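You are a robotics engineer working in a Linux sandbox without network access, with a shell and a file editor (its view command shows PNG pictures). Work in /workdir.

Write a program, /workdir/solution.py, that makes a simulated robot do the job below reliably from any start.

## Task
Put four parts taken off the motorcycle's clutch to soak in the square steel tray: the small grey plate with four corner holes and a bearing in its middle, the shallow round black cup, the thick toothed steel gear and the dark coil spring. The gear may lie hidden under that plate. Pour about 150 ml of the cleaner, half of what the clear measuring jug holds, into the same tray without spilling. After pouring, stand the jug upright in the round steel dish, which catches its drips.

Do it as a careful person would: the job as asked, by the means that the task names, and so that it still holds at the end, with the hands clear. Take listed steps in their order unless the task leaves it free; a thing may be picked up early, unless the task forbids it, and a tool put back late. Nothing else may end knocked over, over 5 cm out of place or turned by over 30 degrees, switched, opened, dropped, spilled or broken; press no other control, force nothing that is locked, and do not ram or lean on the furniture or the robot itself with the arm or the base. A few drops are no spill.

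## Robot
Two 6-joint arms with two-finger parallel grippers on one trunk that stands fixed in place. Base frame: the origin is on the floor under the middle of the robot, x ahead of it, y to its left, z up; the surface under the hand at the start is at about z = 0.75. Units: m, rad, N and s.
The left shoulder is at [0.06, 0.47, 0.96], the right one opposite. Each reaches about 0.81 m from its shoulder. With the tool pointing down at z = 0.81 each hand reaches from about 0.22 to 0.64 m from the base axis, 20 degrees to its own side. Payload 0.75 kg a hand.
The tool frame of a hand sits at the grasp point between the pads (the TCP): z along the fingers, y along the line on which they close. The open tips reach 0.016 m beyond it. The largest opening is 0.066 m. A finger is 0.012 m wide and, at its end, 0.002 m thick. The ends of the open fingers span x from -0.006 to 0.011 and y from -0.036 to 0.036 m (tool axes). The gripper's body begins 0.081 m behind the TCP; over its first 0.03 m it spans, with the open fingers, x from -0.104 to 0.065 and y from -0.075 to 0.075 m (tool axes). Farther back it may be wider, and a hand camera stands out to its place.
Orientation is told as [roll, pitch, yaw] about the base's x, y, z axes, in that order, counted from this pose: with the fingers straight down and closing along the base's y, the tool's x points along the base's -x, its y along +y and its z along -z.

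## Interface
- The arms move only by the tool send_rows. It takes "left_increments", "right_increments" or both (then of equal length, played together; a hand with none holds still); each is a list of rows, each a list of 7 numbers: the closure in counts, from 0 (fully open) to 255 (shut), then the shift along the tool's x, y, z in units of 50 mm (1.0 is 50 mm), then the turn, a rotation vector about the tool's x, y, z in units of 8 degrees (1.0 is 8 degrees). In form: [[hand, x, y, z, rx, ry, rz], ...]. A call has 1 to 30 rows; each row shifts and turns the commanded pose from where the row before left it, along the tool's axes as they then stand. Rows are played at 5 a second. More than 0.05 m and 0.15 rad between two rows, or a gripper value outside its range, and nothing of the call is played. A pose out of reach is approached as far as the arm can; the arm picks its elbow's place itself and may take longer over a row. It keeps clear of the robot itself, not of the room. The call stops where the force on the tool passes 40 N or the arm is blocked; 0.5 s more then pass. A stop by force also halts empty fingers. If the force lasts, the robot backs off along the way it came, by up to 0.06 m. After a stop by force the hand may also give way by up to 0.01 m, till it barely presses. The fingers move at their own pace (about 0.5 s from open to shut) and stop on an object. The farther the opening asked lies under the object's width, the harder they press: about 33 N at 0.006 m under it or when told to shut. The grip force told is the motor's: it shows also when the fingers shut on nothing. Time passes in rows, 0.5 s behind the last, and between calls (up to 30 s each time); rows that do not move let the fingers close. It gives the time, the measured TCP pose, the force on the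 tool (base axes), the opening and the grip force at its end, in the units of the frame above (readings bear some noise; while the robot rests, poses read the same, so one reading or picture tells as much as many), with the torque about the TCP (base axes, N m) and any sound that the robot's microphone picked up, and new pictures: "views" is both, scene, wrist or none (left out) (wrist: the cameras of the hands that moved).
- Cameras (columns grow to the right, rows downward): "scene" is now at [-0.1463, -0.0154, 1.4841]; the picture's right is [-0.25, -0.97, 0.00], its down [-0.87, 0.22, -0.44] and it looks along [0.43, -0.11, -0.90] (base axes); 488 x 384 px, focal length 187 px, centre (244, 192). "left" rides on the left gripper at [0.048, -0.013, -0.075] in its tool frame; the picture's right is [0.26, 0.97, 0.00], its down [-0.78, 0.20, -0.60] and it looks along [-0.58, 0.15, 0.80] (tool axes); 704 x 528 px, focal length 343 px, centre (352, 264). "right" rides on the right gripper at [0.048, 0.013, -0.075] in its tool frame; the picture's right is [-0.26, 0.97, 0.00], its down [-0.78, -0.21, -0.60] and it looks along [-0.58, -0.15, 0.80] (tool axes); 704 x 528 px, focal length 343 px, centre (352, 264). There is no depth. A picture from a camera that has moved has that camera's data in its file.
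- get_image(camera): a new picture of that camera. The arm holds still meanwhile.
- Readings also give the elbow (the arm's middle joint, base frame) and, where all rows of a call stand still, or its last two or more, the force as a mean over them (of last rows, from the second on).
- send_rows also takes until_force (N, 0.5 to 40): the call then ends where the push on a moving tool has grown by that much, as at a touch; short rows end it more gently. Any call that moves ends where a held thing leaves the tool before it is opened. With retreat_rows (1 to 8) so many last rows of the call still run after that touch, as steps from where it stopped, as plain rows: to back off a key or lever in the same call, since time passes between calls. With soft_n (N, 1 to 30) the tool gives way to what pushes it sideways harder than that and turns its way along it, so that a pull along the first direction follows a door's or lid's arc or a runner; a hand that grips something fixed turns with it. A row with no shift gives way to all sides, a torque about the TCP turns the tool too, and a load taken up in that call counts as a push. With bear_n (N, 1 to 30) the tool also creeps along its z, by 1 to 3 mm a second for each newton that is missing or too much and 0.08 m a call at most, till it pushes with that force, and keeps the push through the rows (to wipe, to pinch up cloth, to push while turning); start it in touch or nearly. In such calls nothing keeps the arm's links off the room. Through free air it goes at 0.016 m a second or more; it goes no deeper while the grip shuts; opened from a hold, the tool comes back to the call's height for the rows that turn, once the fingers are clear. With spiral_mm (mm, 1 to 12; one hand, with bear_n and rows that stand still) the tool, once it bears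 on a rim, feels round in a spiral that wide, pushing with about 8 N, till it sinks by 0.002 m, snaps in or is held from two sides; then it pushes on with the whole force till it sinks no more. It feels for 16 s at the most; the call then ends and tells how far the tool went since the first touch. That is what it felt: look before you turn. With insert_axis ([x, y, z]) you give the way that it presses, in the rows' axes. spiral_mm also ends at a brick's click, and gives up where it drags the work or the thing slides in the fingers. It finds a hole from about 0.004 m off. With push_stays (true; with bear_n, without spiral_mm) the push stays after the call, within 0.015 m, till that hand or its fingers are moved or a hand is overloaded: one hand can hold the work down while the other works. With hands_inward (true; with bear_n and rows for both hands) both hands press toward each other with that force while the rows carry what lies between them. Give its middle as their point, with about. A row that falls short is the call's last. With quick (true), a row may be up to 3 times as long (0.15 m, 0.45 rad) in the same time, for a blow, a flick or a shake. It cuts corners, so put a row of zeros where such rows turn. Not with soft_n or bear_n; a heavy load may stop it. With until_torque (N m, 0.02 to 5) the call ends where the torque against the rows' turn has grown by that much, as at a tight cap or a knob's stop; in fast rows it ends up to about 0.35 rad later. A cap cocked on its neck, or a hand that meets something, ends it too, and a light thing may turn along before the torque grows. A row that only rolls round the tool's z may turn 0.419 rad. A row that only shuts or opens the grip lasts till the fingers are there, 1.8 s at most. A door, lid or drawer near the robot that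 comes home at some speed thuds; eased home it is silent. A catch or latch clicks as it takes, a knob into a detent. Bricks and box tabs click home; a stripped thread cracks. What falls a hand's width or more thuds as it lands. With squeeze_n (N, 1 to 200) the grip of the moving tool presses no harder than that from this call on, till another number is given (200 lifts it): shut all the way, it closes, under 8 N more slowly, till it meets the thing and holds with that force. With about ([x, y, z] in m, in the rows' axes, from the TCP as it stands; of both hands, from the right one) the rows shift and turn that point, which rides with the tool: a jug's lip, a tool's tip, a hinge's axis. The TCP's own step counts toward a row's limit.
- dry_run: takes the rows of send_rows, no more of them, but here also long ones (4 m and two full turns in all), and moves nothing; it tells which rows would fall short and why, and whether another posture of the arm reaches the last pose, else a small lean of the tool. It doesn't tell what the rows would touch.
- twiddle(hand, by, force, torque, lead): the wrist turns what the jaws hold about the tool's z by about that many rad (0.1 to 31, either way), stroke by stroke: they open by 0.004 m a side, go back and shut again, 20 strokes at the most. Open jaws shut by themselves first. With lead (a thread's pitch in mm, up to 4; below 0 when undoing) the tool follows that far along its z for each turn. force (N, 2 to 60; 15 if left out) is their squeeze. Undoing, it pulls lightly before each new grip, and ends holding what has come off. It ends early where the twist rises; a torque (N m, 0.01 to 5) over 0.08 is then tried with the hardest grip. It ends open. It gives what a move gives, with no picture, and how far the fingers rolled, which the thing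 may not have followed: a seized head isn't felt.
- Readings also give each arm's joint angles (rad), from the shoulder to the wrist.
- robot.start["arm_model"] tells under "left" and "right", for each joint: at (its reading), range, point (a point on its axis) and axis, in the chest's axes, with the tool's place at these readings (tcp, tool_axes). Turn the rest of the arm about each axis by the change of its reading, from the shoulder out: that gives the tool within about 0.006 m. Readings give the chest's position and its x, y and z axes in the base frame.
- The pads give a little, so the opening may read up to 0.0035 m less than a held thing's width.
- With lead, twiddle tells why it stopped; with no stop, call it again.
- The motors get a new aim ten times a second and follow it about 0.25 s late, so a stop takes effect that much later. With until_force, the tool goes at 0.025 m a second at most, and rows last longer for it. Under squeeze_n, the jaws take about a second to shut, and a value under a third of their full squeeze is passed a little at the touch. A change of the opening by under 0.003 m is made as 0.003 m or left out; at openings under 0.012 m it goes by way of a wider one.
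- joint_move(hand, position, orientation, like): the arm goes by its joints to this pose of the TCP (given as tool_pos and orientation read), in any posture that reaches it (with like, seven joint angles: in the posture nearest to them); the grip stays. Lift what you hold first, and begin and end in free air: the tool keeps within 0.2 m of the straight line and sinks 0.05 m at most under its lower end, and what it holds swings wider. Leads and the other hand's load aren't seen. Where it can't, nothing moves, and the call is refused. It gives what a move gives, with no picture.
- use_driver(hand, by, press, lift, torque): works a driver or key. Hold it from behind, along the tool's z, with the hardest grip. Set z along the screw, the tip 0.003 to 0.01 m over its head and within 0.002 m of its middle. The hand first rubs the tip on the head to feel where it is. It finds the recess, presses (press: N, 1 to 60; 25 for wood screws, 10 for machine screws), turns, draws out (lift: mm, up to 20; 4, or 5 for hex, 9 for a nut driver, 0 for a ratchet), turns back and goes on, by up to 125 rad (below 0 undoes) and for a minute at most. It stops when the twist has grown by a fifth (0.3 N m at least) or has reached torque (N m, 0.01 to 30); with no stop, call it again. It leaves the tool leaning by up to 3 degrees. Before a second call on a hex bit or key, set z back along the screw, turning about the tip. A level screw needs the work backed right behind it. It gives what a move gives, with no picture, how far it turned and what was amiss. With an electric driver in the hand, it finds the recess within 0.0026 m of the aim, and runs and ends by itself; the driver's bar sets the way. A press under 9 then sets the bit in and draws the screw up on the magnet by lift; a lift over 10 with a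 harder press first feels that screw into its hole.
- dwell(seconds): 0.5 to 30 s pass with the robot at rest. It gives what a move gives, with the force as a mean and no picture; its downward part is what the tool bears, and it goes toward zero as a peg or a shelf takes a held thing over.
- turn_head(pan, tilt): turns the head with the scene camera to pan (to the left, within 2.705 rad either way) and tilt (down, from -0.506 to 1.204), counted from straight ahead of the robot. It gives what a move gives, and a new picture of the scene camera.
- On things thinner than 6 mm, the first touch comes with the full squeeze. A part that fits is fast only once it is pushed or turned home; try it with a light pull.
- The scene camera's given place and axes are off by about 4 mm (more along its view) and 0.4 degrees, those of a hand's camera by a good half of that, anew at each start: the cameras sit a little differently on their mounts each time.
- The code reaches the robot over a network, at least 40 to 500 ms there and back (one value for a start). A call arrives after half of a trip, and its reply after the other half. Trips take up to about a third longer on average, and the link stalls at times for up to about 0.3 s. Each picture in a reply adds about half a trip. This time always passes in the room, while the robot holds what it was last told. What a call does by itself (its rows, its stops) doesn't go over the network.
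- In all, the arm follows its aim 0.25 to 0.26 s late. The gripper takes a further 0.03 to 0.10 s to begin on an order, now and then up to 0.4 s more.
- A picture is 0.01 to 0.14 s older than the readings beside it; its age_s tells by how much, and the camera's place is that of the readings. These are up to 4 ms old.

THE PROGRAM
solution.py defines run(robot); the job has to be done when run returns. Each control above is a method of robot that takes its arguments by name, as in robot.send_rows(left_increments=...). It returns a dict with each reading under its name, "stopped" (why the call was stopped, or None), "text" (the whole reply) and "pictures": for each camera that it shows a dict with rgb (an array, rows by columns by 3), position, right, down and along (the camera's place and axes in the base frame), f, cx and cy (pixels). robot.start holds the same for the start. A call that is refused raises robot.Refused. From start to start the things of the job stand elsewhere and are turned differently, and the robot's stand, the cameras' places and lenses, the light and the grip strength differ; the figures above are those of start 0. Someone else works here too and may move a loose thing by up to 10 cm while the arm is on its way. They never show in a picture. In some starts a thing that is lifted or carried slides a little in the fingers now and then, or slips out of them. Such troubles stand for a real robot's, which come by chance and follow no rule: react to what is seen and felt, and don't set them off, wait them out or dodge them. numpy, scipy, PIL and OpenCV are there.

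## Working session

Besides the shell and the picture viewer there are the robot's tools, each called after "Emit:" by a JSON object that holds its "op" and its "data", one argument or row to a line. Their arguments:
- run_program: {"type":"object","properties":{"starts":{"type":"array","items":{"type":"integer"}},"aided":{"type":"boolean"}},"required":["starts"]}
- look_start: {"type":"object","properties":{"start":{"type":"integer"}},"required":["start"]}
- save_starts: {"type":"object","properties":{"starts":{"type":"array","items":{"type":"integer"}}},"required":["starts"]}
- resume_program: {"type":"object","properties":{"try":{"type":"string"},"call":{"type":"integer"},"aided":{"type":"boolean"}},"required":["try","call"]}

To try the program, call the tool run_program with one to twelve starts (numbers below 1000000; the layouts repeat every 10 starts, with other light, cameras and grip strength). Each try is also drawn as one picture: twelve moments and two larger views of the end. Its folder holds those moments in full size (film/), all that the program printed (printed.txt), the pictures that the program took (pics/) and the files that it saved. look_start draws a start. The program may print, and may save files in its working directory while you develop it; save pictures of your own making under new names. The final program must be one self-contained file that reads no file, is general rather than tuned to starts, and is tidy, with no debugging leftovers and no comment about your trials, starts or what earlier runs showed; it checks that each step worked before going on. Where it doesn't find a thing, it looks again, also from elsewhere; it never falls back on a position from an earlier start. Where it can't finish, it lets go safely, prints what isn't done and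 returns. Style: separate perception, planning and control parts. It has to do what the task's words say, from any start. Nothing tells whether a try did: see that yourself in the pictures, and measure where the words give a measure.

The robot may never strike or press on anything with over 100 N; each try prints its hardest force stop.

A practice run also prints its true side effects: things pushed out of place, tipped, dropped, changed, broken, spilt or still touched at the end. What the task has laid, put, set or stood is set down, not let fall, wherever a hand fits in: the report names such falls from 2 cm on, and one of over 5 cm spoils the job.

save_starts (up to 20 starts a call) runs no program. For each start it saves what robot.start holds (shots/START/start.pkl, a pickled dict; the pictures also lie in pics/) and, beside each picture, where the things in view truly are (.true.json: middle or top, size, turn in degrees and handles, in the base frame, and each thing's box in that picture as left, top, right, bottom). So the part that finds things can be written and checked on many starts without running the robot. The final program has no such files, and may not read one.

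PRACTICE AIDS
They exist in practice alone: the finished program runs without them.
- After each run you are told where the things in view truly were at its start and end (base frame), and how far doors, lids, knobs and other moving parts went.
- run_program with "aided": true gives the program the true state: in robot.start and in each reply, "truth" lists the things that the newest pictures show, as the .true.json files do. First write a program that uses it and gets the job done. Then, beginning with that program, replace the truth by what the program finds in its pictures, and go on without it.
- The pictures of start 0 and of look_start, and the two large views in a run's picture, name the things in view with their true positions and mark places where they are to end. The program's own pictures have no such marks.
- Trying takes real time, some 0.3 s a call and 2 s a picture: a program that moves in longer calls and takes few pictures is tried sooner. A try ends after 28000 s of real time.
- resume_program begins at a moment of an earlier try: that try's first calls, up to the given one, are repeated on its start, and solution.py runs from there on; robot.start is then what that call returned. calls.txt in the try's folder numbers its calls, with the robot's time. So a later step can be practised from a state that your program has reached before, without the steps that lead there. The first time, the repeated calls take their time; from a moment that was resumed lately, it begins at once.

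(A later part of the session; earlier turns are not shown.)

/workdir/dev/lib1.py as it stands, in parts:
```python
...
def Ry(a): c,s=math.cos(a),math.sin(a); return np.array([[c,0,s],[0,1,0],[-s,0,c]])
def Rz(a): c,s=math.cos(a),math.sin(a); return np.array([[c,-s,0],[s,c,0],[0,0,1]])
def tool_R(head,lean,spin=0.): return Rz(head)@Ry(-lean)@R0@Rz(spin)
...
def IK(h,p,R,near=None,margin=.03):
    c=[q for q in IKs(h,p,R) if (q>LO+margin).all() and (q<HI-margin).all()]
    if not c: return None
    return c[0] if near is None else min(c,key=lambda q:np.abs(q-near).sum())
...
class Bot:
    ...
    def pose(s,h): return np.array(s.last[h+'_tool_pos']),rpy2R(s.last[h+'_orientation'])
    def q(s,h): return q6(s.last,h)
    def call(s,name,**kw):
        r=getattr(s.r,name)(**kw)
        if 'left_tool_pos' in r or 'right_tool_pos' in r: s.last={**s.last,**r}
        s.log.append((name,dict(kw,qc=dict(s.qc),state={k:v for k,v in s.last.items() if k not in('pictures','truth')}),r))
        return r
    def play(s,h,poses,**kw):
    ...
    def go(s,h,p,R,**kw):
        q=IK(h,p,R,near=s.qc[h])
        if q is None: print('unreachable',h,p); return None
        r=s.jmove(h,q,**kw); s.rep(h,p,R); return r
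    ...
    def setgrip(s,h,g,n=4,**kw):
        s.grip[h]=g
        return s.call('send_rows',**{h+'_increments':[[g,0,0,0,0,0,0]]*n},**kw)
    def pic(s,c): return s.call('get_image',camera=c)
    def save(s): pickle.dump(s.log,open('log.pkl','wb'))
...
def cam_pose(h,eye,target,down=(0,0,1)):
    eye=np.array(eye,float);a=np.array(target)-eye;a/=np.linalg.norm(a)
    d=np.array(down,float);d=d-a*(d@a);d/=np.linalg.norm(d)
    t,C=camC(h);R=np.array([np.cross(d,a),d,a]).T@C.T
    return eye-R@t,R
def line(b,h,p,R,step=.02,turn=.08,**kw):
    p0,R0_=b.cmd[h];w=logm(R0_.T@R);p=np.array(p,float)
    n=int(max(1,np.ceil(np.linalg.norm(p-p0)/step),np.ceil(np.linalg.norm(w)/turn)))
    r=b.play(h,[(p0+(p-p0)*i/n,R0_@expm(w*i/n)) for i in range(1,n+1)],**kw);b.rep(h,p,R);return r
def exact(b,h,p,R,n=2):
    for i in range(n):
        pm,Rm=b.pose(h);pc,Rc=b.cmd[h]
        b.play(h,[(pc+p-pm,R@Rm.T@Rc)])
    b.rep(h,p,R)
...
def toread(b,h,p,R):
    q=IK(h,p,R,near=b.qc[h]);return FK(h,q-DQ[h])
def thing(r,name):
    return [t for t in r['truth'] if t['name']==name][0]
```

View /workdir/out/m.png

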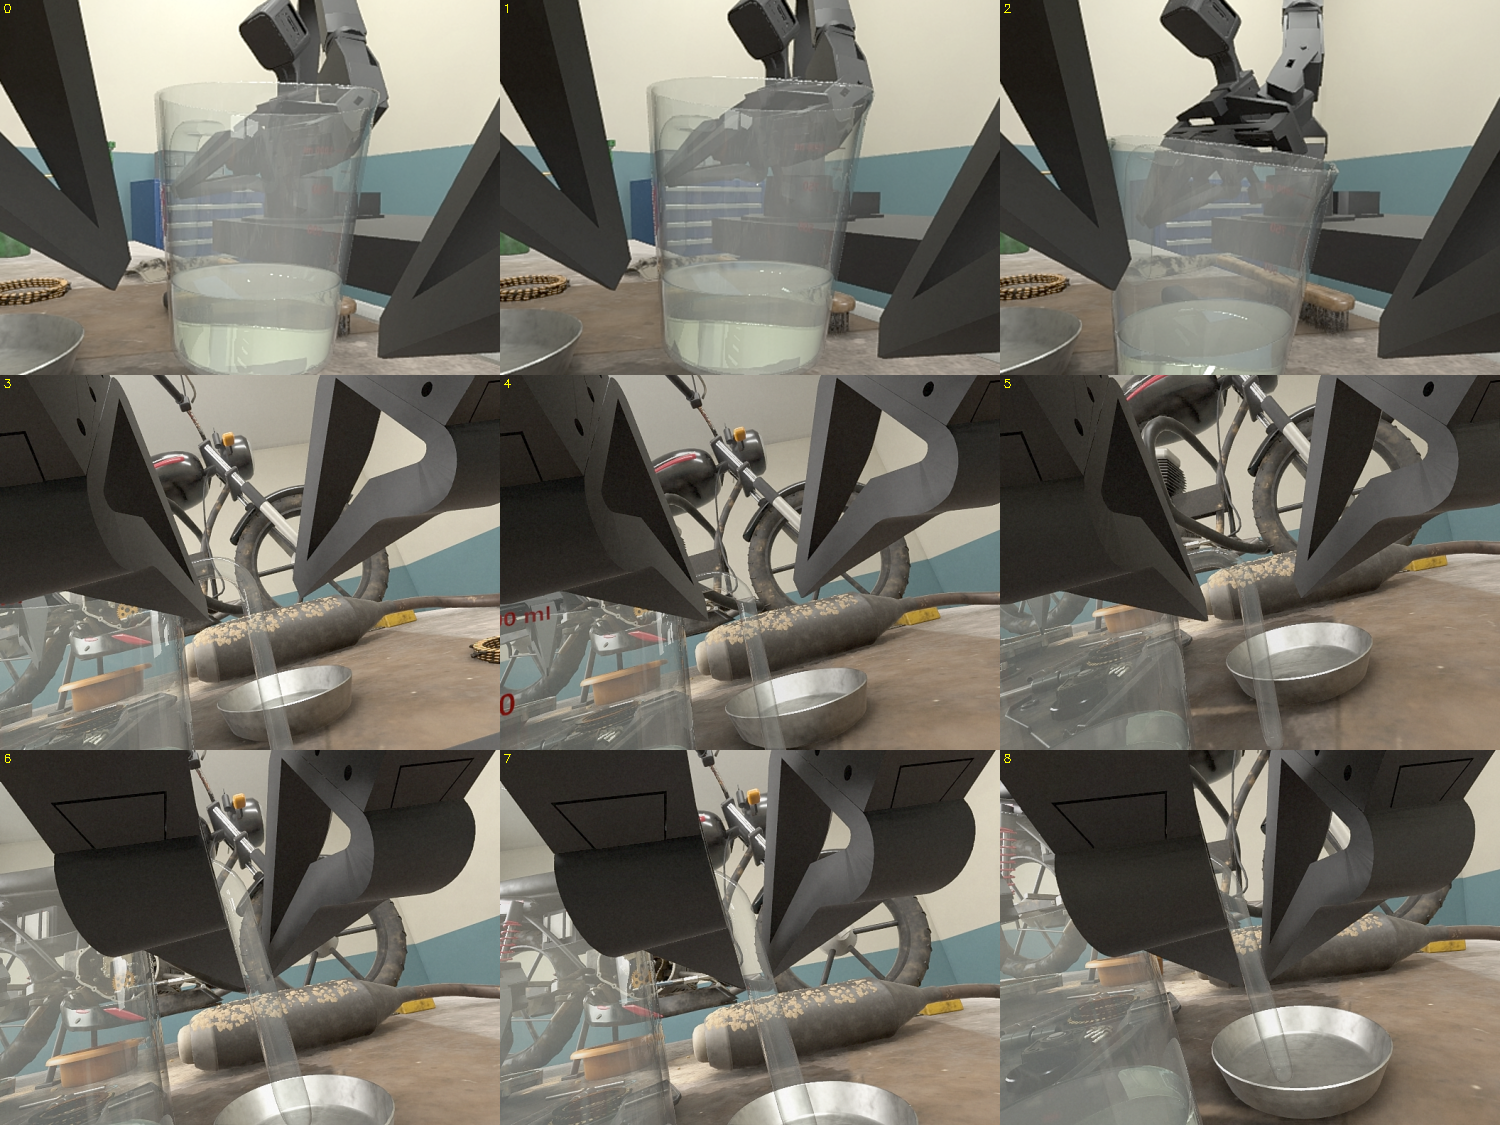

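```bash
cd /workdir; cat > dev/e6.py <<'E'
def run(robot):
    b=Bot(robot);b.verbose=0
    try:
        b.call('turn_head',pan=0.,tilt=.9)
        b.go('left',[.45,.3,1.0],tool_R(-1.0,.3))
        p,R=cam_pose('left',(.52,.30,.93),(.36,.10,.83)); print(IK('left',p,R),p);b.go('left',p,R)
        b.pic('left')
        b.go('right',[.32,-.19,.98],tool_R(0,.8))
        r=b.pic('scene');J=thing(r,'measuring jug');a=np.radians(J['yaw']);u=np.array([np.cos(a),np.sin(a),0])
        tray=np.array(thing(r,'steel soaking tray')['centre']);dish=np.array(thing(r,'steel bolt dish')['centre'])
        ax=np.array(J['centre'])-.0155*u;ax[2]=.75
        RJ=Rz(a+np.pi);pitch=15
        R=tool_R(a+np.pi/2,np.radians(90-pitch));g=ax+[0,0,.10]+u*.0965+R[:,2]*.002
        pre=g-R[:,2]*.05
        b.setgrip('right',140)
        b.go('right',*toread(b,'right',pre+[0,0,.03],R));line(b,'right',*toread(b,'right',pre,R));exact(b,'right',*toread(b,'right',pre,R),2)
        line(b,'right',*toread(b,'right',g,R),step=.01);exact(b,'right',*toread(b,'right',g,R),3)
        r=b.setgrip('right',255);print(thing(b.pic('scene'),'measuring jug'))
        gp,gR=RJ.T@(g-ax),RJ.T@R
        def tool(lip,head,tilt):
            M=Rz(head)@Ry(tilt);o=lip-M@[.0705,0,.145];return o+M@gp,M@gR
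        p0,R0_=b.cmd['right'];line(b,'right',p0+[0,0,.09],R0_,step=.008)
        print('lifted',thing(b.pic('left'),'measuring jug'))
        head=np.radians(115);d=np.array([np.cos(head),np.sin(head),0])
        def lip(t): return np.r_[(tray-d*.025)[:2],max(.85,.825+.145*np.cos(t)-.02*np.sin(t))]
        line(b,'right',*tool(lip(0),head,0),step=.012,turn=.04)
        print('over',thing(b.pic('left'),'measuring jug'))
        t0=0
        for t in [40,50,53,56,59,62,65,0]:
            P=[tool(lip(x),head,x) for x in np.radians(np.linspace(t0,t,int(abs(t-t0)/2.5)+2)[1:])];t0=t
            r=b.play('right',P)
            for k in range(2 if t>50 else 1):
                r2=b.call('dwell',seconds=1+4*k);ex={k:v for k,v in r2.items() if k not in b.log[0][2] and 'allow' not in k}
                J=thing(b.pic('left'),'measuring jug')
                M=b.pose('right')[1]@gR.T
                print(t,'read tilt',np.degrees(np.arccos(M[2,2])).round(1),'true',J['tilt'],J['centre'],b.q('right'),b.last['right_width'],ex)
        b.pic('right');b.pic('scene')
        head=np.radians(100);M=Rz(head);o=np.r_[dish[:2],.753]
        line(b,'right',o+M@gp+[0,0,.08],M@gR,step=.012,turn=.04)
        line(b,'right',o+M@gp,M@gR,step=.005);b.setgrip('right',140)
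        line(b,'right',o+M@gp-(M@gR)[:,2]*.06,M@gR,step=.01)
        print(thing(b.pic('scene'),'measuring jug'),J)
    finally:
        b.save()
E
cat dev/lib1.py dev/e6.py > solution.py
```

```text
(no output)
```

Emit:
{"op": "run_program", "data": {
  "starts": [0],
  "aided": true
}}

```text
start 0: the program ran to its end; ended at 113 s after 62 calls; force stops 0; side effects: none; picture: runs/009_start0/film.png
truly, at the start (base frame, m): clutch lifter plate middle [0.632, 0.066, 0.774], turned -112.0 degrees; steel soaking tray middle [0.343, 0.172, 0.77], turned -124.0 degrees; oil spinner cup middle [0.585, 0.044, 0.76], turned -90.0 degrees; primary drive gear middle [0.639, 0.079, 0.76], turned -90.0 degrees; used clutch spring middle [0.572, 0.2, 0.759], turned -90.0 degrees; measuring jug middle [0.389, -0.1, 0.822], turned -90.0 degrees; steel bolt dish middle [0.562, -0.216, 0.766], turned -173.0 degrees; wire brush middle [0.265, -0.27, 0.77], turned 88.0 degrees; blue plastic scraper middle [0.374, -0.244, 0.761], turned 85.0 degrees; black side panel middle [0.653, 0.051, 0.762], turned -90.0 degrees; clutch flange bolt middle [0.667, 0.034, 0.757], turned 75.0 degrees; socket extension bar middle [0.644, 0.252, 0.763], turned -90.0 degrees; small washer middle [0.683, -0.225, 0.751], turned -90.0 degrees; clutch flange bolt middle [0.683, 0.045, 0.757], turned 64.0 degrees
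truly, at the end (base frame, m): clutch lifter plate middle [0.632, 0.066, 0.774], turned -112.0 degrees; steel soaking tray middle [0.343, 0.172, 0.77], turned -124.0 degrees; oil spinner cup middle [0.585, 0.044, 0.76], turned -90.0 degrees; measuring jug middle [0.557, -0.233, 0.826], turned -80.0 degrees; steel bolt dish middle [0.562, -0.216, 0.766], turned -173.0 degrees; blue plastic scraper middle [0.374, -0.244, 0.761], turned 85.0 degrees; new friction plate middle [0.515, -0.498, 0.76], turned -57.0 degrees; new friction plate middle [0.515, -0.497, 0.757], turned -68.0 degrees; new friction plate middle [0.515, -0.496, 0.754], turned -79.0 degrees; new friction plate middle [0.515, -0.495, 0.751], turned -90.0 degrees; socket extension bar middle [0.644, 0.252, 0.763], turned -90.0 degrees; short steel bar middle [0.706, 0.206, 0.755], turned -90.0 degrees; wire brush middle [0.265, -0.27, 0.77], turned 88.0 degrees; black side panel middle [0.653, 0.051, 0.762], turned -90.0 degrees; low round stool middle [0.566, 0.553, 0.833], turned -90.0 degrees; oily grey rag middle [0.29, -0.55, 0.758], its own corners [[0.351, -0.473, 0.751], [0.385, -0.562, 0.751], [0.261, -0.656, 0.751], [0.201, -0.539, 0.749]], 72% lying open
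1.215  0.569  1.52  -1.71   0.972  1.18 ] 0.0062 {'left_mean force': [-3.22, 0.77, 1.19], 'right_mean force': [-4.99, -16.99, -1.97]}
53 read tilt 53.3 true 56 [0.401, 0.037, 0.913] [ 1.227  0.59   1.487 -1.698  0.997  1.114] 0.0062 {'left_mean force': [-2.82, 0.86, 1.15], 'right_mean force': [-4.74, -17.16, -1.94]}
53 read tilt 53.2 true 56 [0.401, 0.038, 0.914] [ 1.229  0.592  1.484 -1.696  0.997  1.114] 0.0062 {'left_mean force': [-2.48, 0.72, 1.14], 'right_mean force': [-3.25, -12.77, -1.66]}
56 read tilt 56.2 true 59 [0.402, 0.038, 0.913] [ 1.236  0.607  1.461 -1.696  1.016  1.061] 0.0062 {'left_mean force': [-2.41, 0.87, 0.89], 'right_mean force': [-4.87, -17.43, -1.74]}
56 read tilt 56.1 true 59 [0.402, 0.038, 0.913] [ 1.236  0.611  1.457 -1.696  1.018  1.061] 0.0062 {'left_mean force': [-1.98, 0.6, 0.99], 'right_mean force': [-3.39, -13.01, -1.7]}
59 read tilt 59.1 true 62 [0.402, 0.041, 0.913] [ 1.246  0.634  1.422 -1.691  1.038  1.   ] 0.0062 {'left_mean force': [-1.63, 0.37, 0.63], 'right_mean force': [-4.85, -17.83, -1.36]}
59 read tilt 59.0 true 62 [0.402, 0.041, 0.913] [ 1.248  0.635  1.419 -1.689  1.038  1.   ] 0.0062 {'left_mean force': [-1.49, 0.63, 0.76], 'right_mean force': [-3.32, -12.95, -1.43]}
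62 read tilt 62.1 true 65 [0.4, 0.041, 0.912] [ 1.257  0.653  1.4   -1.691  1.058  0.944] 0.0062 {'left_mean force': [-1.41, 0.7, 0.63], 'right_mean force': [-4.31, -17.67, -1.32]}
62 read tilt 62.1 true 65 [0.4, 0.042, 0.912] [ 1.258  0.654  1.396 -1.691  1.058  0.944] 0.0062 {'left_mean force': [-1.29, 0.35, 0.71], 'right_mean force': [-3.25, -12.93, -0.89]}
65 read tilt 64.9 true 68 [0.399, 0.044, 0.911] [ 1.267  0.674  1.37  -1.695  1.072  0.894] 0.0062 {'left_mean force': [-0.9, 0.19, 0.46], 'right_mean force': [-4.73, -18.1, -0.48]}
65 read tilt 64.9 true 68 [0.399, 0.045, 0.912] [ 1.269  0.675  1.367 -1.695  1.073  0.894] 0.0062 {'left_mean force': [-1.0, 0.25, 0.49], 'right_mean force': [-3.36, -13.4, -0.39]}
0 read tilt 0.8 true 3 [0.385, 0.066, 0.893] [ 1.112  0.567  1.752 -2.066  0.756  2.396] 0.0053 {'left_mean force': [-0.73, 0.25, 0.3], 'right_mean force': [0.44, 2.2, 2.78]}
{'name': 'measuring jug', 'centre': [0.557, -0.233, 0.826], 'size': [0.173, 0.12, 0.145], 'yaw': -80.0, 'tilt': 0, 'foot_top_z': [0.754, 0.899], 'handles': [[0.571, -0.312, 0.834]]} {'name': 'measuring jug', 'centre': [0.385, 0.066, 0.893], 'size': [0.173, 0.12, 0.145], 'yaw': -65.0, 'tilt': 3, 'foot_top_z': [0.816, 0.97], 'handles': [[0.419, -0.006, 0.904]]}
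```

```bash
cd /workdir; ls; ls dev runs; cat dev/lib1.py
```

```text
dev
out
pics
runs
shots
solution.py
start0
dev:
ba.py
ba_show.py
e1.py
e2.py
e3.py
e4.py
e5.py
e6.py
errfit.py
fric.py
lib0.py
lib1.py
mont.py
o1.py
o2.py
o3.py
replay.py
sfm.py
truths.py

runs:
002_start0
003_start0
004_start0
004_start2
005_start0
005_start2
006_start0
007_start0
008_start0
009_start0
import numpy as np, cv2, pickle, math
from scipy.spatial.transform import Rotation as Rot
np.set_printoptions(suppress=True,precision=4,linewidth=200)
R0=np.diag([-1.,1.,-1.])
def rpy2R(o): return Rot.from_euler('xyz',o).as_matrix()@R0
def expm(v): return Rot.from_rotvec(v).as_matrix()
def logm(R): return Rot.from_matrix(R).as_rotvec()
def Rx(a): c,s=math.cos(a),math.sin(a); return np.array([[1,0,0],[0,c,-s],[0,s,c]])
def Ry(a): c,s=math.cos(a),math.sin(a); return np.array([[c,0,s],[0,1,0],[-s,0,c]])
def Rz(a): c,s=math.cos(a),math.sin(a); return np.array([[c,-s,0],[s,c,0],[0,0,1]])
def tool_R(head,lean,spin=0.): return Rz(head)@Ry(-lean)@R0@Rz(spin)
SH={'left':np.array([.06,.47,.96]),'right':np.array([.06,-.47,.96])}
SG={'left':-1,'right':1}
RT=np.array([[0,0,1],[0,1,0],[-1,0,0.]])
LO=np.array([-3.054,-1.815,.035,-3.054,-1.83,-3.054]);HI=np.array([3.054,1.2217,3.107,3.054,2.199,3.054])
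def FK(h,q):
    s=SG[h];B=Rz(s*q[0])@Ry(q[1]);C=B@Ry(q[2]-np.pi/2);D=C@Rx(s*q[3])@Ry(q[4])@Rx(s*q[5])
    return SH[h]+B@[.06,0,.3]+C@[.3,0,0]+D@[.2,0,0],D@RT
def IKs(h,p,R):
    s=SG[h];w=np.array(p)-.2*R[:,2]-SH[h];r=math.hypot(w[0],w[1]);D=math.hypot(r,w[2]);a=math.hypot(.06,.3);b=.3
    if D>a+b-1e-4 or D<.05: return []
    q1=math.atan2(w[1],w[0]);off=math.atan2(.06,.3)
    q2=math.atan2(r,w[2])-math.acos((a*a+D*D-b*b)/(2*a*D))-off
    q3=math.pi-math.acos((a*a+b*b-D*D)/(2*a*b))+off
    M=(Rz(q1)@Ry(q2+q3-np.pi/2)).T@R@RT.T
    out=[]
    for g in (1,-1):
        q5=g*math.acos(np.clip(M[0,0],-1,1));q4=math.atan2(g*M[1,0],-g*M[2,0]);q6=math.atan2(g*M[0,1],g*M[0,2])
        out.append(np.array([s*q1,q2,q3,s*q4,q5,s*q6]))
    return out
def IK(h,p,R,near=None,margin=.03):
    c=[q for q in IKs(h,p,R) if (q>LO+margin).all() and (q<HI-margin).all()]
    if not c: return None
    return c[0] if near is None else min(c,key=lambda q:np.abs(q-near).sum())
def q6(r,h): return np.delete(np.array(r[h+'_joint angles']),2)
def camC(h):
    sg=1 if h=='left' else -1
    C=np.array([[.26*sg,.97,0],[-.78,.2*sg,-.6],[-.58,.15*sg,.8]]).T
    u,_,v=np.linalg.svd(C);return np.array([.048,-.013*sg,-.075]),u@v
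class Bot:
    def __init__(s,robot):
        s.r=robot; s.last=robot.start; s.grip={'left':0,'right':0}; s.log=[('start',None,robot.start)]
        s.cmd={h:s.pose(h) for h in SH}; s.qc={h:IK(h,*s.cmd[h],near=q6(s.last,h)) for h in SH}
    def pose(s,h): return np.array(s.last[h+'_tool_pos']),rpy2R(s.last[h+'_orientation'])
    def q(s,h): return q6(s.last,h)
    def call(s,name,**kw):
        r=getattr(s.r,name)(**kw)
        if 'left_tool_pos' in r or 'right_tool_pos' in r: s.last={**s.last,**r}
        s.log.append((name,dict(kw,qc=dict(s.qc),state={k:v for k,v in s.last.items() if k not in('pictures','truth')}),r))
        return r
    def play(s,h,poses,**kw):
        while poses:
            rows=[];p,R=s.cmd[h]
            for p1,R1 in poses[:30]:
                rows.append([s.grip[h]]+list(map(float,R.T@(p1-p)/.05))+list(map(float,logm(R.T@R1)/np.radians(8))));p,R=p1,R1
                q=IK(h,p,R,near=s.qc[h],margin=-.1)
                if q is not None: s.qc[h]=q
            poses=poses[30:];s.cmd[h]=p,R
            r=s.call('send_rows',**{h+'_increments':rows},**kw)
            ex={k:v for k,v in r.items() if k not in s.log[0][2] and 'allow' not in k}
            if r['stopped'] or ex:
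                print('NOTE',r['stopped'],ex)
            if r['stopped'] or any('reach' in k for k in ex):
                s.cmd[h]=s.pose(h);s.qc[h]=s.q(h);return r
        return r
    def jmove(s,h,q,step=.035,turn=.12,**kw):
        q0=s.qc[h];n=1
        while True:
            P=[FK(h,q0+(q-q0)*i/n) for i in range(n+1)]
            if all(np.linalg.norm(a[0]-b[0])<step and np.linalg.norm(logm(a[1].T@b[1]))<turn for a,b in zip(P,P[1:])) and np.abs(q-q0).max()/n<2*turn: break
            n+=1
        pass
        return s.play(h,P[1:],**kw)
    def go(s,h,p,R,**kw):
        q=IK(h,p,R,near=s.qc[h])
        if q is None: print('unreachable',h,p); return None
        r=s.jmove(h,q,**kw); s.rep(h,p,R); return r
    def rep(s,h,p,R):
        if not getattr(s,'verbose',1): return
        p1,R1=s.pose(h)
        print(h,'->',np.round(p,3),'err mm',np.round((p1-p)*1000,1),'deg',np.round(np.degrees(logm(R1@R.T)),1),'F',s.last[h+'_wrist_force'],'w',s.last[h+'_width'],'t',s.last['time_s'])
    def setgrip(s,h,g,n=4,**kw):
        s.grip[h]=g
        return s.call('send_rows',**{h+'_increments':[[g,0,0,0,0,0,0]]*n},**kw)
    def pic(s,c): return s.call('get_image',camera=c)
    def save(s): pickle.dump(s.log,open('log.pkl','wb'))
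def view_pose(h,eye,target,roll):
    a=np.array(target)-eye;a/=np.linalg.norm(a)
    d=np.array([math.cos(roll),math.sin(roll),0]);d=d-a*(d@a);d/=np.linalg.norm(d)
    t,C=camC(h);R=np.array([np.cross(d,a),d,a]).T@C.T
    return eye-R@t,R
def cam_pose(h,eye,target,down=(0,0,1)):
    eye=np.array(eye,float);a=np.array(target)-eye;a/=np.linalg.norm(a)
    d=np.array(down,float);d=d-a*(d@a);d/=np.linalg.norm(d)
    t,C=camC(h);R=np.array([np.cross(d,a),d,a]).T@C.T
    return eye-R@t,R
def line(b,h,p,R,step=.02,turn=.08,**kw):
    p0,R0_=b.cmd[h];w=logm(R0_.T@R);p=np.array(p,float)
    n=int(max(1,np.ceil(np.linalg.norm(p-p0)/step),np.ceil(np.linalg.norm(w)/turn)))
    r=b.play(h,[(p0+(p-p0)*i/n,R0_@expm(w*i/n)) for i in range(1,n+1)],**kw);b.rep(h,p,R);return r
def exact(b,h,p,R,n=2):
    for i in range(n):
        pm,Rm=b.pose(h);pc,Rc=b.cmd[h]
        b.play(h,[(pc+p-pm,R@Rm.T@Rc)])
    b.rep(h,p,R)
DQ={'left':np.radians([-.1,-.1,.1,.5,-.1,-.7]),'right':np.radians([.1,-.1,.1,-.3,.8,-.4])}
def toread(b,h,p,R):
    q=IK(h,p,R,near=b.qc[h]);return FK(h,q-DQ[h])
def thing(r,name):
    return [t for t in r['truth'] if t['name']==name][0]
```

```bash
cd /workdir; cat dev/e6.py; cat runs/009_start0/printed.txt; ls runs/009_start0 runs/009_start0/pics; cat dev/mont.py
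```

```text
def run(robot):
    b=Bot(robot);b.verbose=0
    try:
        b.call('turn_head',pan=0.,tilt=.9)
        b.go('left',[.45,.3,1.0],tool_R(-1.0,.3))
        p,R=cam_pose('left',(.52,.30,.93),(.36,.10,.83)); print(IK('left',p,R),p);b.go('left',p,R)
        b.pic('left')
        b.go('right',[.32,-.19,.98],tool_R(0,.8))
        r=b.pic('scene');J=thing(r,'measuring jug');a=np.radians(J['yaw']);u=np.array([np.cos(a),np.sin(a),0])
        tray=np.array(thing(r,'steel soaking tray')['centre']);dish=np.array(thing(r,'steel bolt dish')['centre'])
        ax=np.array(J['centre'])-.0155*u;ax[2]=.75
        RJ=Rz(a+np.pi);pitch=15
        R=tool_R(a+np.pi/2,np.radians(90-pitch));g=ax+[0,0,.10]+u*.0965+R[:,2]*.002
        pre=g-R[:,2]*.05
        b.setgrip('right',140)
        b.go('right',*toread(b,'right',pre+[0,0,.03],R));line(b,'right',*toread(b,'right',pre,R));exact(b,'right',*toread(b,'right',pre,R),2)
        line(b,'right',*toread(b,'right',g,R),step=.01);exact(b,'right',*toread(b,'right',g,R),3)
        r=b.setgrip('right',255);print(thing(b.pic('scene'),'measuring jug'))
        gp,gR=RJ.T@(g-ax),RJ.T@R
        def tool(lip,head,tilt):
            M=Rz(head)@Ry(tilt);o=lip-M@[.0705,0,.145];return o+M@gp,M@gR
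        p0,R0_=b.cmd['right'];line(b,'right',p0+[0,0,.09],R0_,step=.008)
        print('lifted',thing(b.pic('left'),'measuring jug'))
        head=np.radians(115);d=np.array([np.cos(head),np.sin(head),0])
        def lip(t): return np.r_[(tray-d*.025)[:2],max(.85,.825+.145*np.cos(t)-.02*np.sin(t))]
        line(b,'right',*tool(lip(0),head,0),step=.012,turn=.04)
        print('over',thing(b.pic('left'),'measuring jug'))
        t0=0
        for t in [40,50,53,56,59,62,65,0]:
            P=[tool(lip(x),head,x) for x in np.radians(np.linspace(t0,t,int(abs(t-t0)/2.5)+2)[1:])];t0=t
            r=b.play('right',P)
            for k in range(2 if t>50 else 1):
                r2=b.call('dwell',seconds=1+4*k);ex={k:v for k,v in r2.items() if k not in b.log[0][2] and 'allow' not in k}
                J=thing(b.pic('left'),'measuring jug')
                M=b.pose('right')[1]@gR.T
                print(t,'read tilt',np.degrees(np.arccos(M[2,2])).round(1),'true',J['tilt'],J['centre'],b.q('right'),b.last['right_width'],ex)
        b.pic('right');b.pic('scene')
        head=np.radians(100);M=Rz(head);o=np.r_[dish[:2],.753]
        line(b,'right',o+M@gp+[0,0,.08],M@gR,step=.012,turn=.04)
        line(b,'right',o+M@gp,M@gR,step=.005);b.setgrip('right',140)
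        line(b,'right',o+M@gp-(M@gR)[:,2]*.06,M@gR,step=.01)
        print(thing(b.pic('scene'),'measuring jug'),J)
    finally:
        b.save()
[ 0.3089  0.6046  1.3428  0.5214  1.4345 -2.3297] [0.4691 0.2359 0.8926]
{'name': 'measuring jug', 'centre': [0.389, -0.1, 0.823], 'size': [0.173, 0.12, 0.145], 'yaw': -90.0, 'tilt': 0, 'foot_top_z': [0.75, 0.895], 'handles': [[0.389, -0.181, 0.83]]}
lifted {'name': 'measuring jug', 'centre': [0.385, -0.106, 0.879], 'size': [0.173, 0.12, 0.145], 'yaw': -90.0, 'tilt': 6, 'foot_top_z': [0.796, 0.963], 'handles': [[0.386, -0.185, 0.895]]}
over {'name': 'measuring jug', 'centre': [0.387, 0.064, 0.886], 'size': [0.173, 0.12, 0.145], 'yaw': -65.0, 'tilt': 5, 'foot_top_z': [0.805, 0.966], 'handles': [[0.421, -0.008, 0.899]]}
40 read tilt 41.2 true 44 [0.403, 0.034, 0.903] [ 1.182  0.545  1.59  -1.73   0.902  1.368] 0.0062 {'left_mean force': [-3.4, 0.92, 1.53], 'right_mean force': [-1.77, -8.2, -6.04]}
50 read tilt 50.3 true 53 [0.403, 0.035, 0.914] [ 1.215  0.569  1.52  -1.71   0.972  1.18 ] 0.0062 {'left_mean force': [-3.22, 0.77, 1.19], 'right_mean force': [-4.99, -16.99, -1.97]}
53 read tilt 53.3 true 56 [0.401, 0.037, 0.913] [ 1.227  0.59   1.487 -1.698  0.997  1.114] 0.0062 {'left_mean force': [-2.82, 0.86, 1.15], 'right_mean force': [-4.74, -17.16, -1.94]}
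53 read tilt 53.2 true 56 [0.401, 0.038, 0.914] [ 1.229  0.592  1.484 -1.696  0.997  1.114] 0.0062 {'left_mean force': [-2.48, 0.72, 1.14], 'right_mean force': [-3.25, -12.77, -1.66]}
56 read tilt 56.2 true 59 [0.402, 0.038, 0.913] [ 1.236  0.607  1.461 -1.696  1.016  1.061] 0.0062 {'left_mean force': [-2.41, 0.87, 0.89], 'right_mean force': [-4.87, -17.43, -1.74]}
56 read tilt 56.1 true 59 [0.402, 0.038, 0.913] [ 1.236  0.611  1.457 -1.696  1.018  1.061] 0.0062 {'left_mean force': [-1.98, 0.6, 0.99], 'right_mean force': [-3.39, -13.01, -1.7]}
59 read tilt 59.1 true 62 [0.402, 0.041, 0.913] [ 1.246  0.634  1.422 -1.691  1.038  1.   ] 0.0062 {'left_mean force': [-1.63, 0.37, 0.63], 'right_mean force': [-4.85, -17.83, -1.36]}
59 read tilt 59.0 true 62 [0.402, 0.041, 0.913] [ 1.248  0.635  1.419 -1.689  1.038  1.   ] 0.0062 {'left_mean force': [-1.49, 0.63, 0.76], 'right_mean force': [-3.32, -12.95, -1.43]}
62 read tilt 62.1 true 65 [0.4, 0.041, 0.912] [ 1.257  0.653  1.4   -1.691  1.058  0.944] 0.0062 {'left_mean force': [-1.41, 0.7, 0.63], 'right_mean force': [-4.31, -17.67, -1.32]}
62 read tilt 62.1 true 65 [0.4, 0.042, 0.912] [ 1.258  0.654  1.396 -1.691  1.058  0.944] 0.0062 {'left_mean force': [-1.29, 0.35, 0.71], 'right_mean force': [-3.25, -12.93, -0.89]}
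65 read tilt 64.9 true 68 [0.399, 0.044, 0.911] [ 1.267  0.674  1.37  -1.695  1.072  0.894] 0.0062 {'left_mean force': [-0.9, 0.19, 0.46], 'right_mean force': [-4.73, -18.1, -0.48]}
65 read tilt 64.9 true 68 [0.399, 0.045, 0.912] [ 1.269  0.675  1.367 -1.695  1.073  0.894] 0.0062 {'left_mean force': [-1.0, 0.25, 0.49], 'right_mean force': [-3.36, -13.4, -0.39]}
0 read tilt 0.8 true 3 [0.385, 0.066, 0.893] [ 1.112  0.567  1.752 -2.066  0.756  2.396] 0.0053 {'left_mean force': [-0.73, 0.25, 0.3], 'right_mean force': [0.44, 2.2, 2.78]}
{'name': 'measuring jug', 'centre': [0.557, -0.233, 0.826], 'size': [0.173, 0.12, 0.145], 'yaw': -80.0, 'tilt': 0, 'foot_top_z': [0.754, 0.899], 'handles': [[0.571, -0.312, 0.834]]} {'name': 'measuring jug', 'centre': [0.385, 0.066, 0.893], 'size': [0.173, 0.12, 0.145], 'yaw': -65.0, 'tilt': 3, 'foot_top_z': [0.816, 0.97], 'handles': [[0.419, -0.006, 0.904]]}
runs/009_start0:
calls.txt
film
film.png
log.pkl
pics
printed.txt
solution.py

runs/009_start0/pics:
000_left.json
000_left.png
000_right.json
000_right.png
000_scene.json
000_scene.png
001_scene.json
001_scene.png
005_left.json
005_left.png
007_scene.json
007_scene.png
020_scene.json
020_scene.png
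022_left.json
022_left.png
025_left.json
025_left.png
029_left.json
029_left.png
032_left.json
032_left.png
036_left.json
036_left.png
039_left.json
039_left.png
042_left.json
042_left.png
045_left.json
045_left.png
048_left.json
048_left.png
051_left.json
051_left.png
054_left.json
054_left.png
057_left.json
057_left.png
060_left.json
060_left.png
063_left.json
063_left.png
067_left.json
067_left.png
068_right.json
068_right.png
069_scene.json
069_scene.png
076_scene.json
076_scene.png
import sys,cv2,numpy as np
def mont(files,cols,w=None,labels=None):
    ims=[cv2.imread(f) if isinstance(f,str) else f for f in files]
    if w is None: w=max(i.shape[1] for i in ims)
    ims=[cv2.resize(i,(w,int(i.shape[0]*w/i.shape[1])),interpolation=cv2.INTER_AREA if w<i.shape[1] else cv2.INTER_CUBIC) for i in ims]
    h=max(i.shape[0] for i in ims)
    rows=(len(ims)+cols-1)//cols
    M=np.zeros((rows*h,cols*w,3),np.uint8)
    for k,i in enumerate(ims):
        r,c=divmod(k,cols); M[r*h:r*h+i.shape[0],c*w:c*w+w]=i
        l=labels[k] if labels else (files[k][-24:] if isinstance(files[k],str) else str(k))
        cv2.putText(M,l,(c*w+3,r*h+12),0,0.4,(0,255,255),1)
    return M
if __name__=='__main__':
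    cv2.imwrite(sys.argv[1],mont(sys.argv[4:],int(sys.argv[2]),int(sys.argv[3])))
```

```bash
cd /workdir; P=runs/009_start0/pics; python dev/mont.py out/m.png 3 640 $P/005_left.png $P/025_left.png $P/029_left.png $P/032_left.png $P/039_left.png $P/045_left.png $P/051_left.png $P/057_left.png $P/063_left.png; python dev/mont.py out/m2.png 2 704 $P/067_left.png $P/068_right.png $P/069_scene.png $P/076_scene.png
```

```text
(no output)
```

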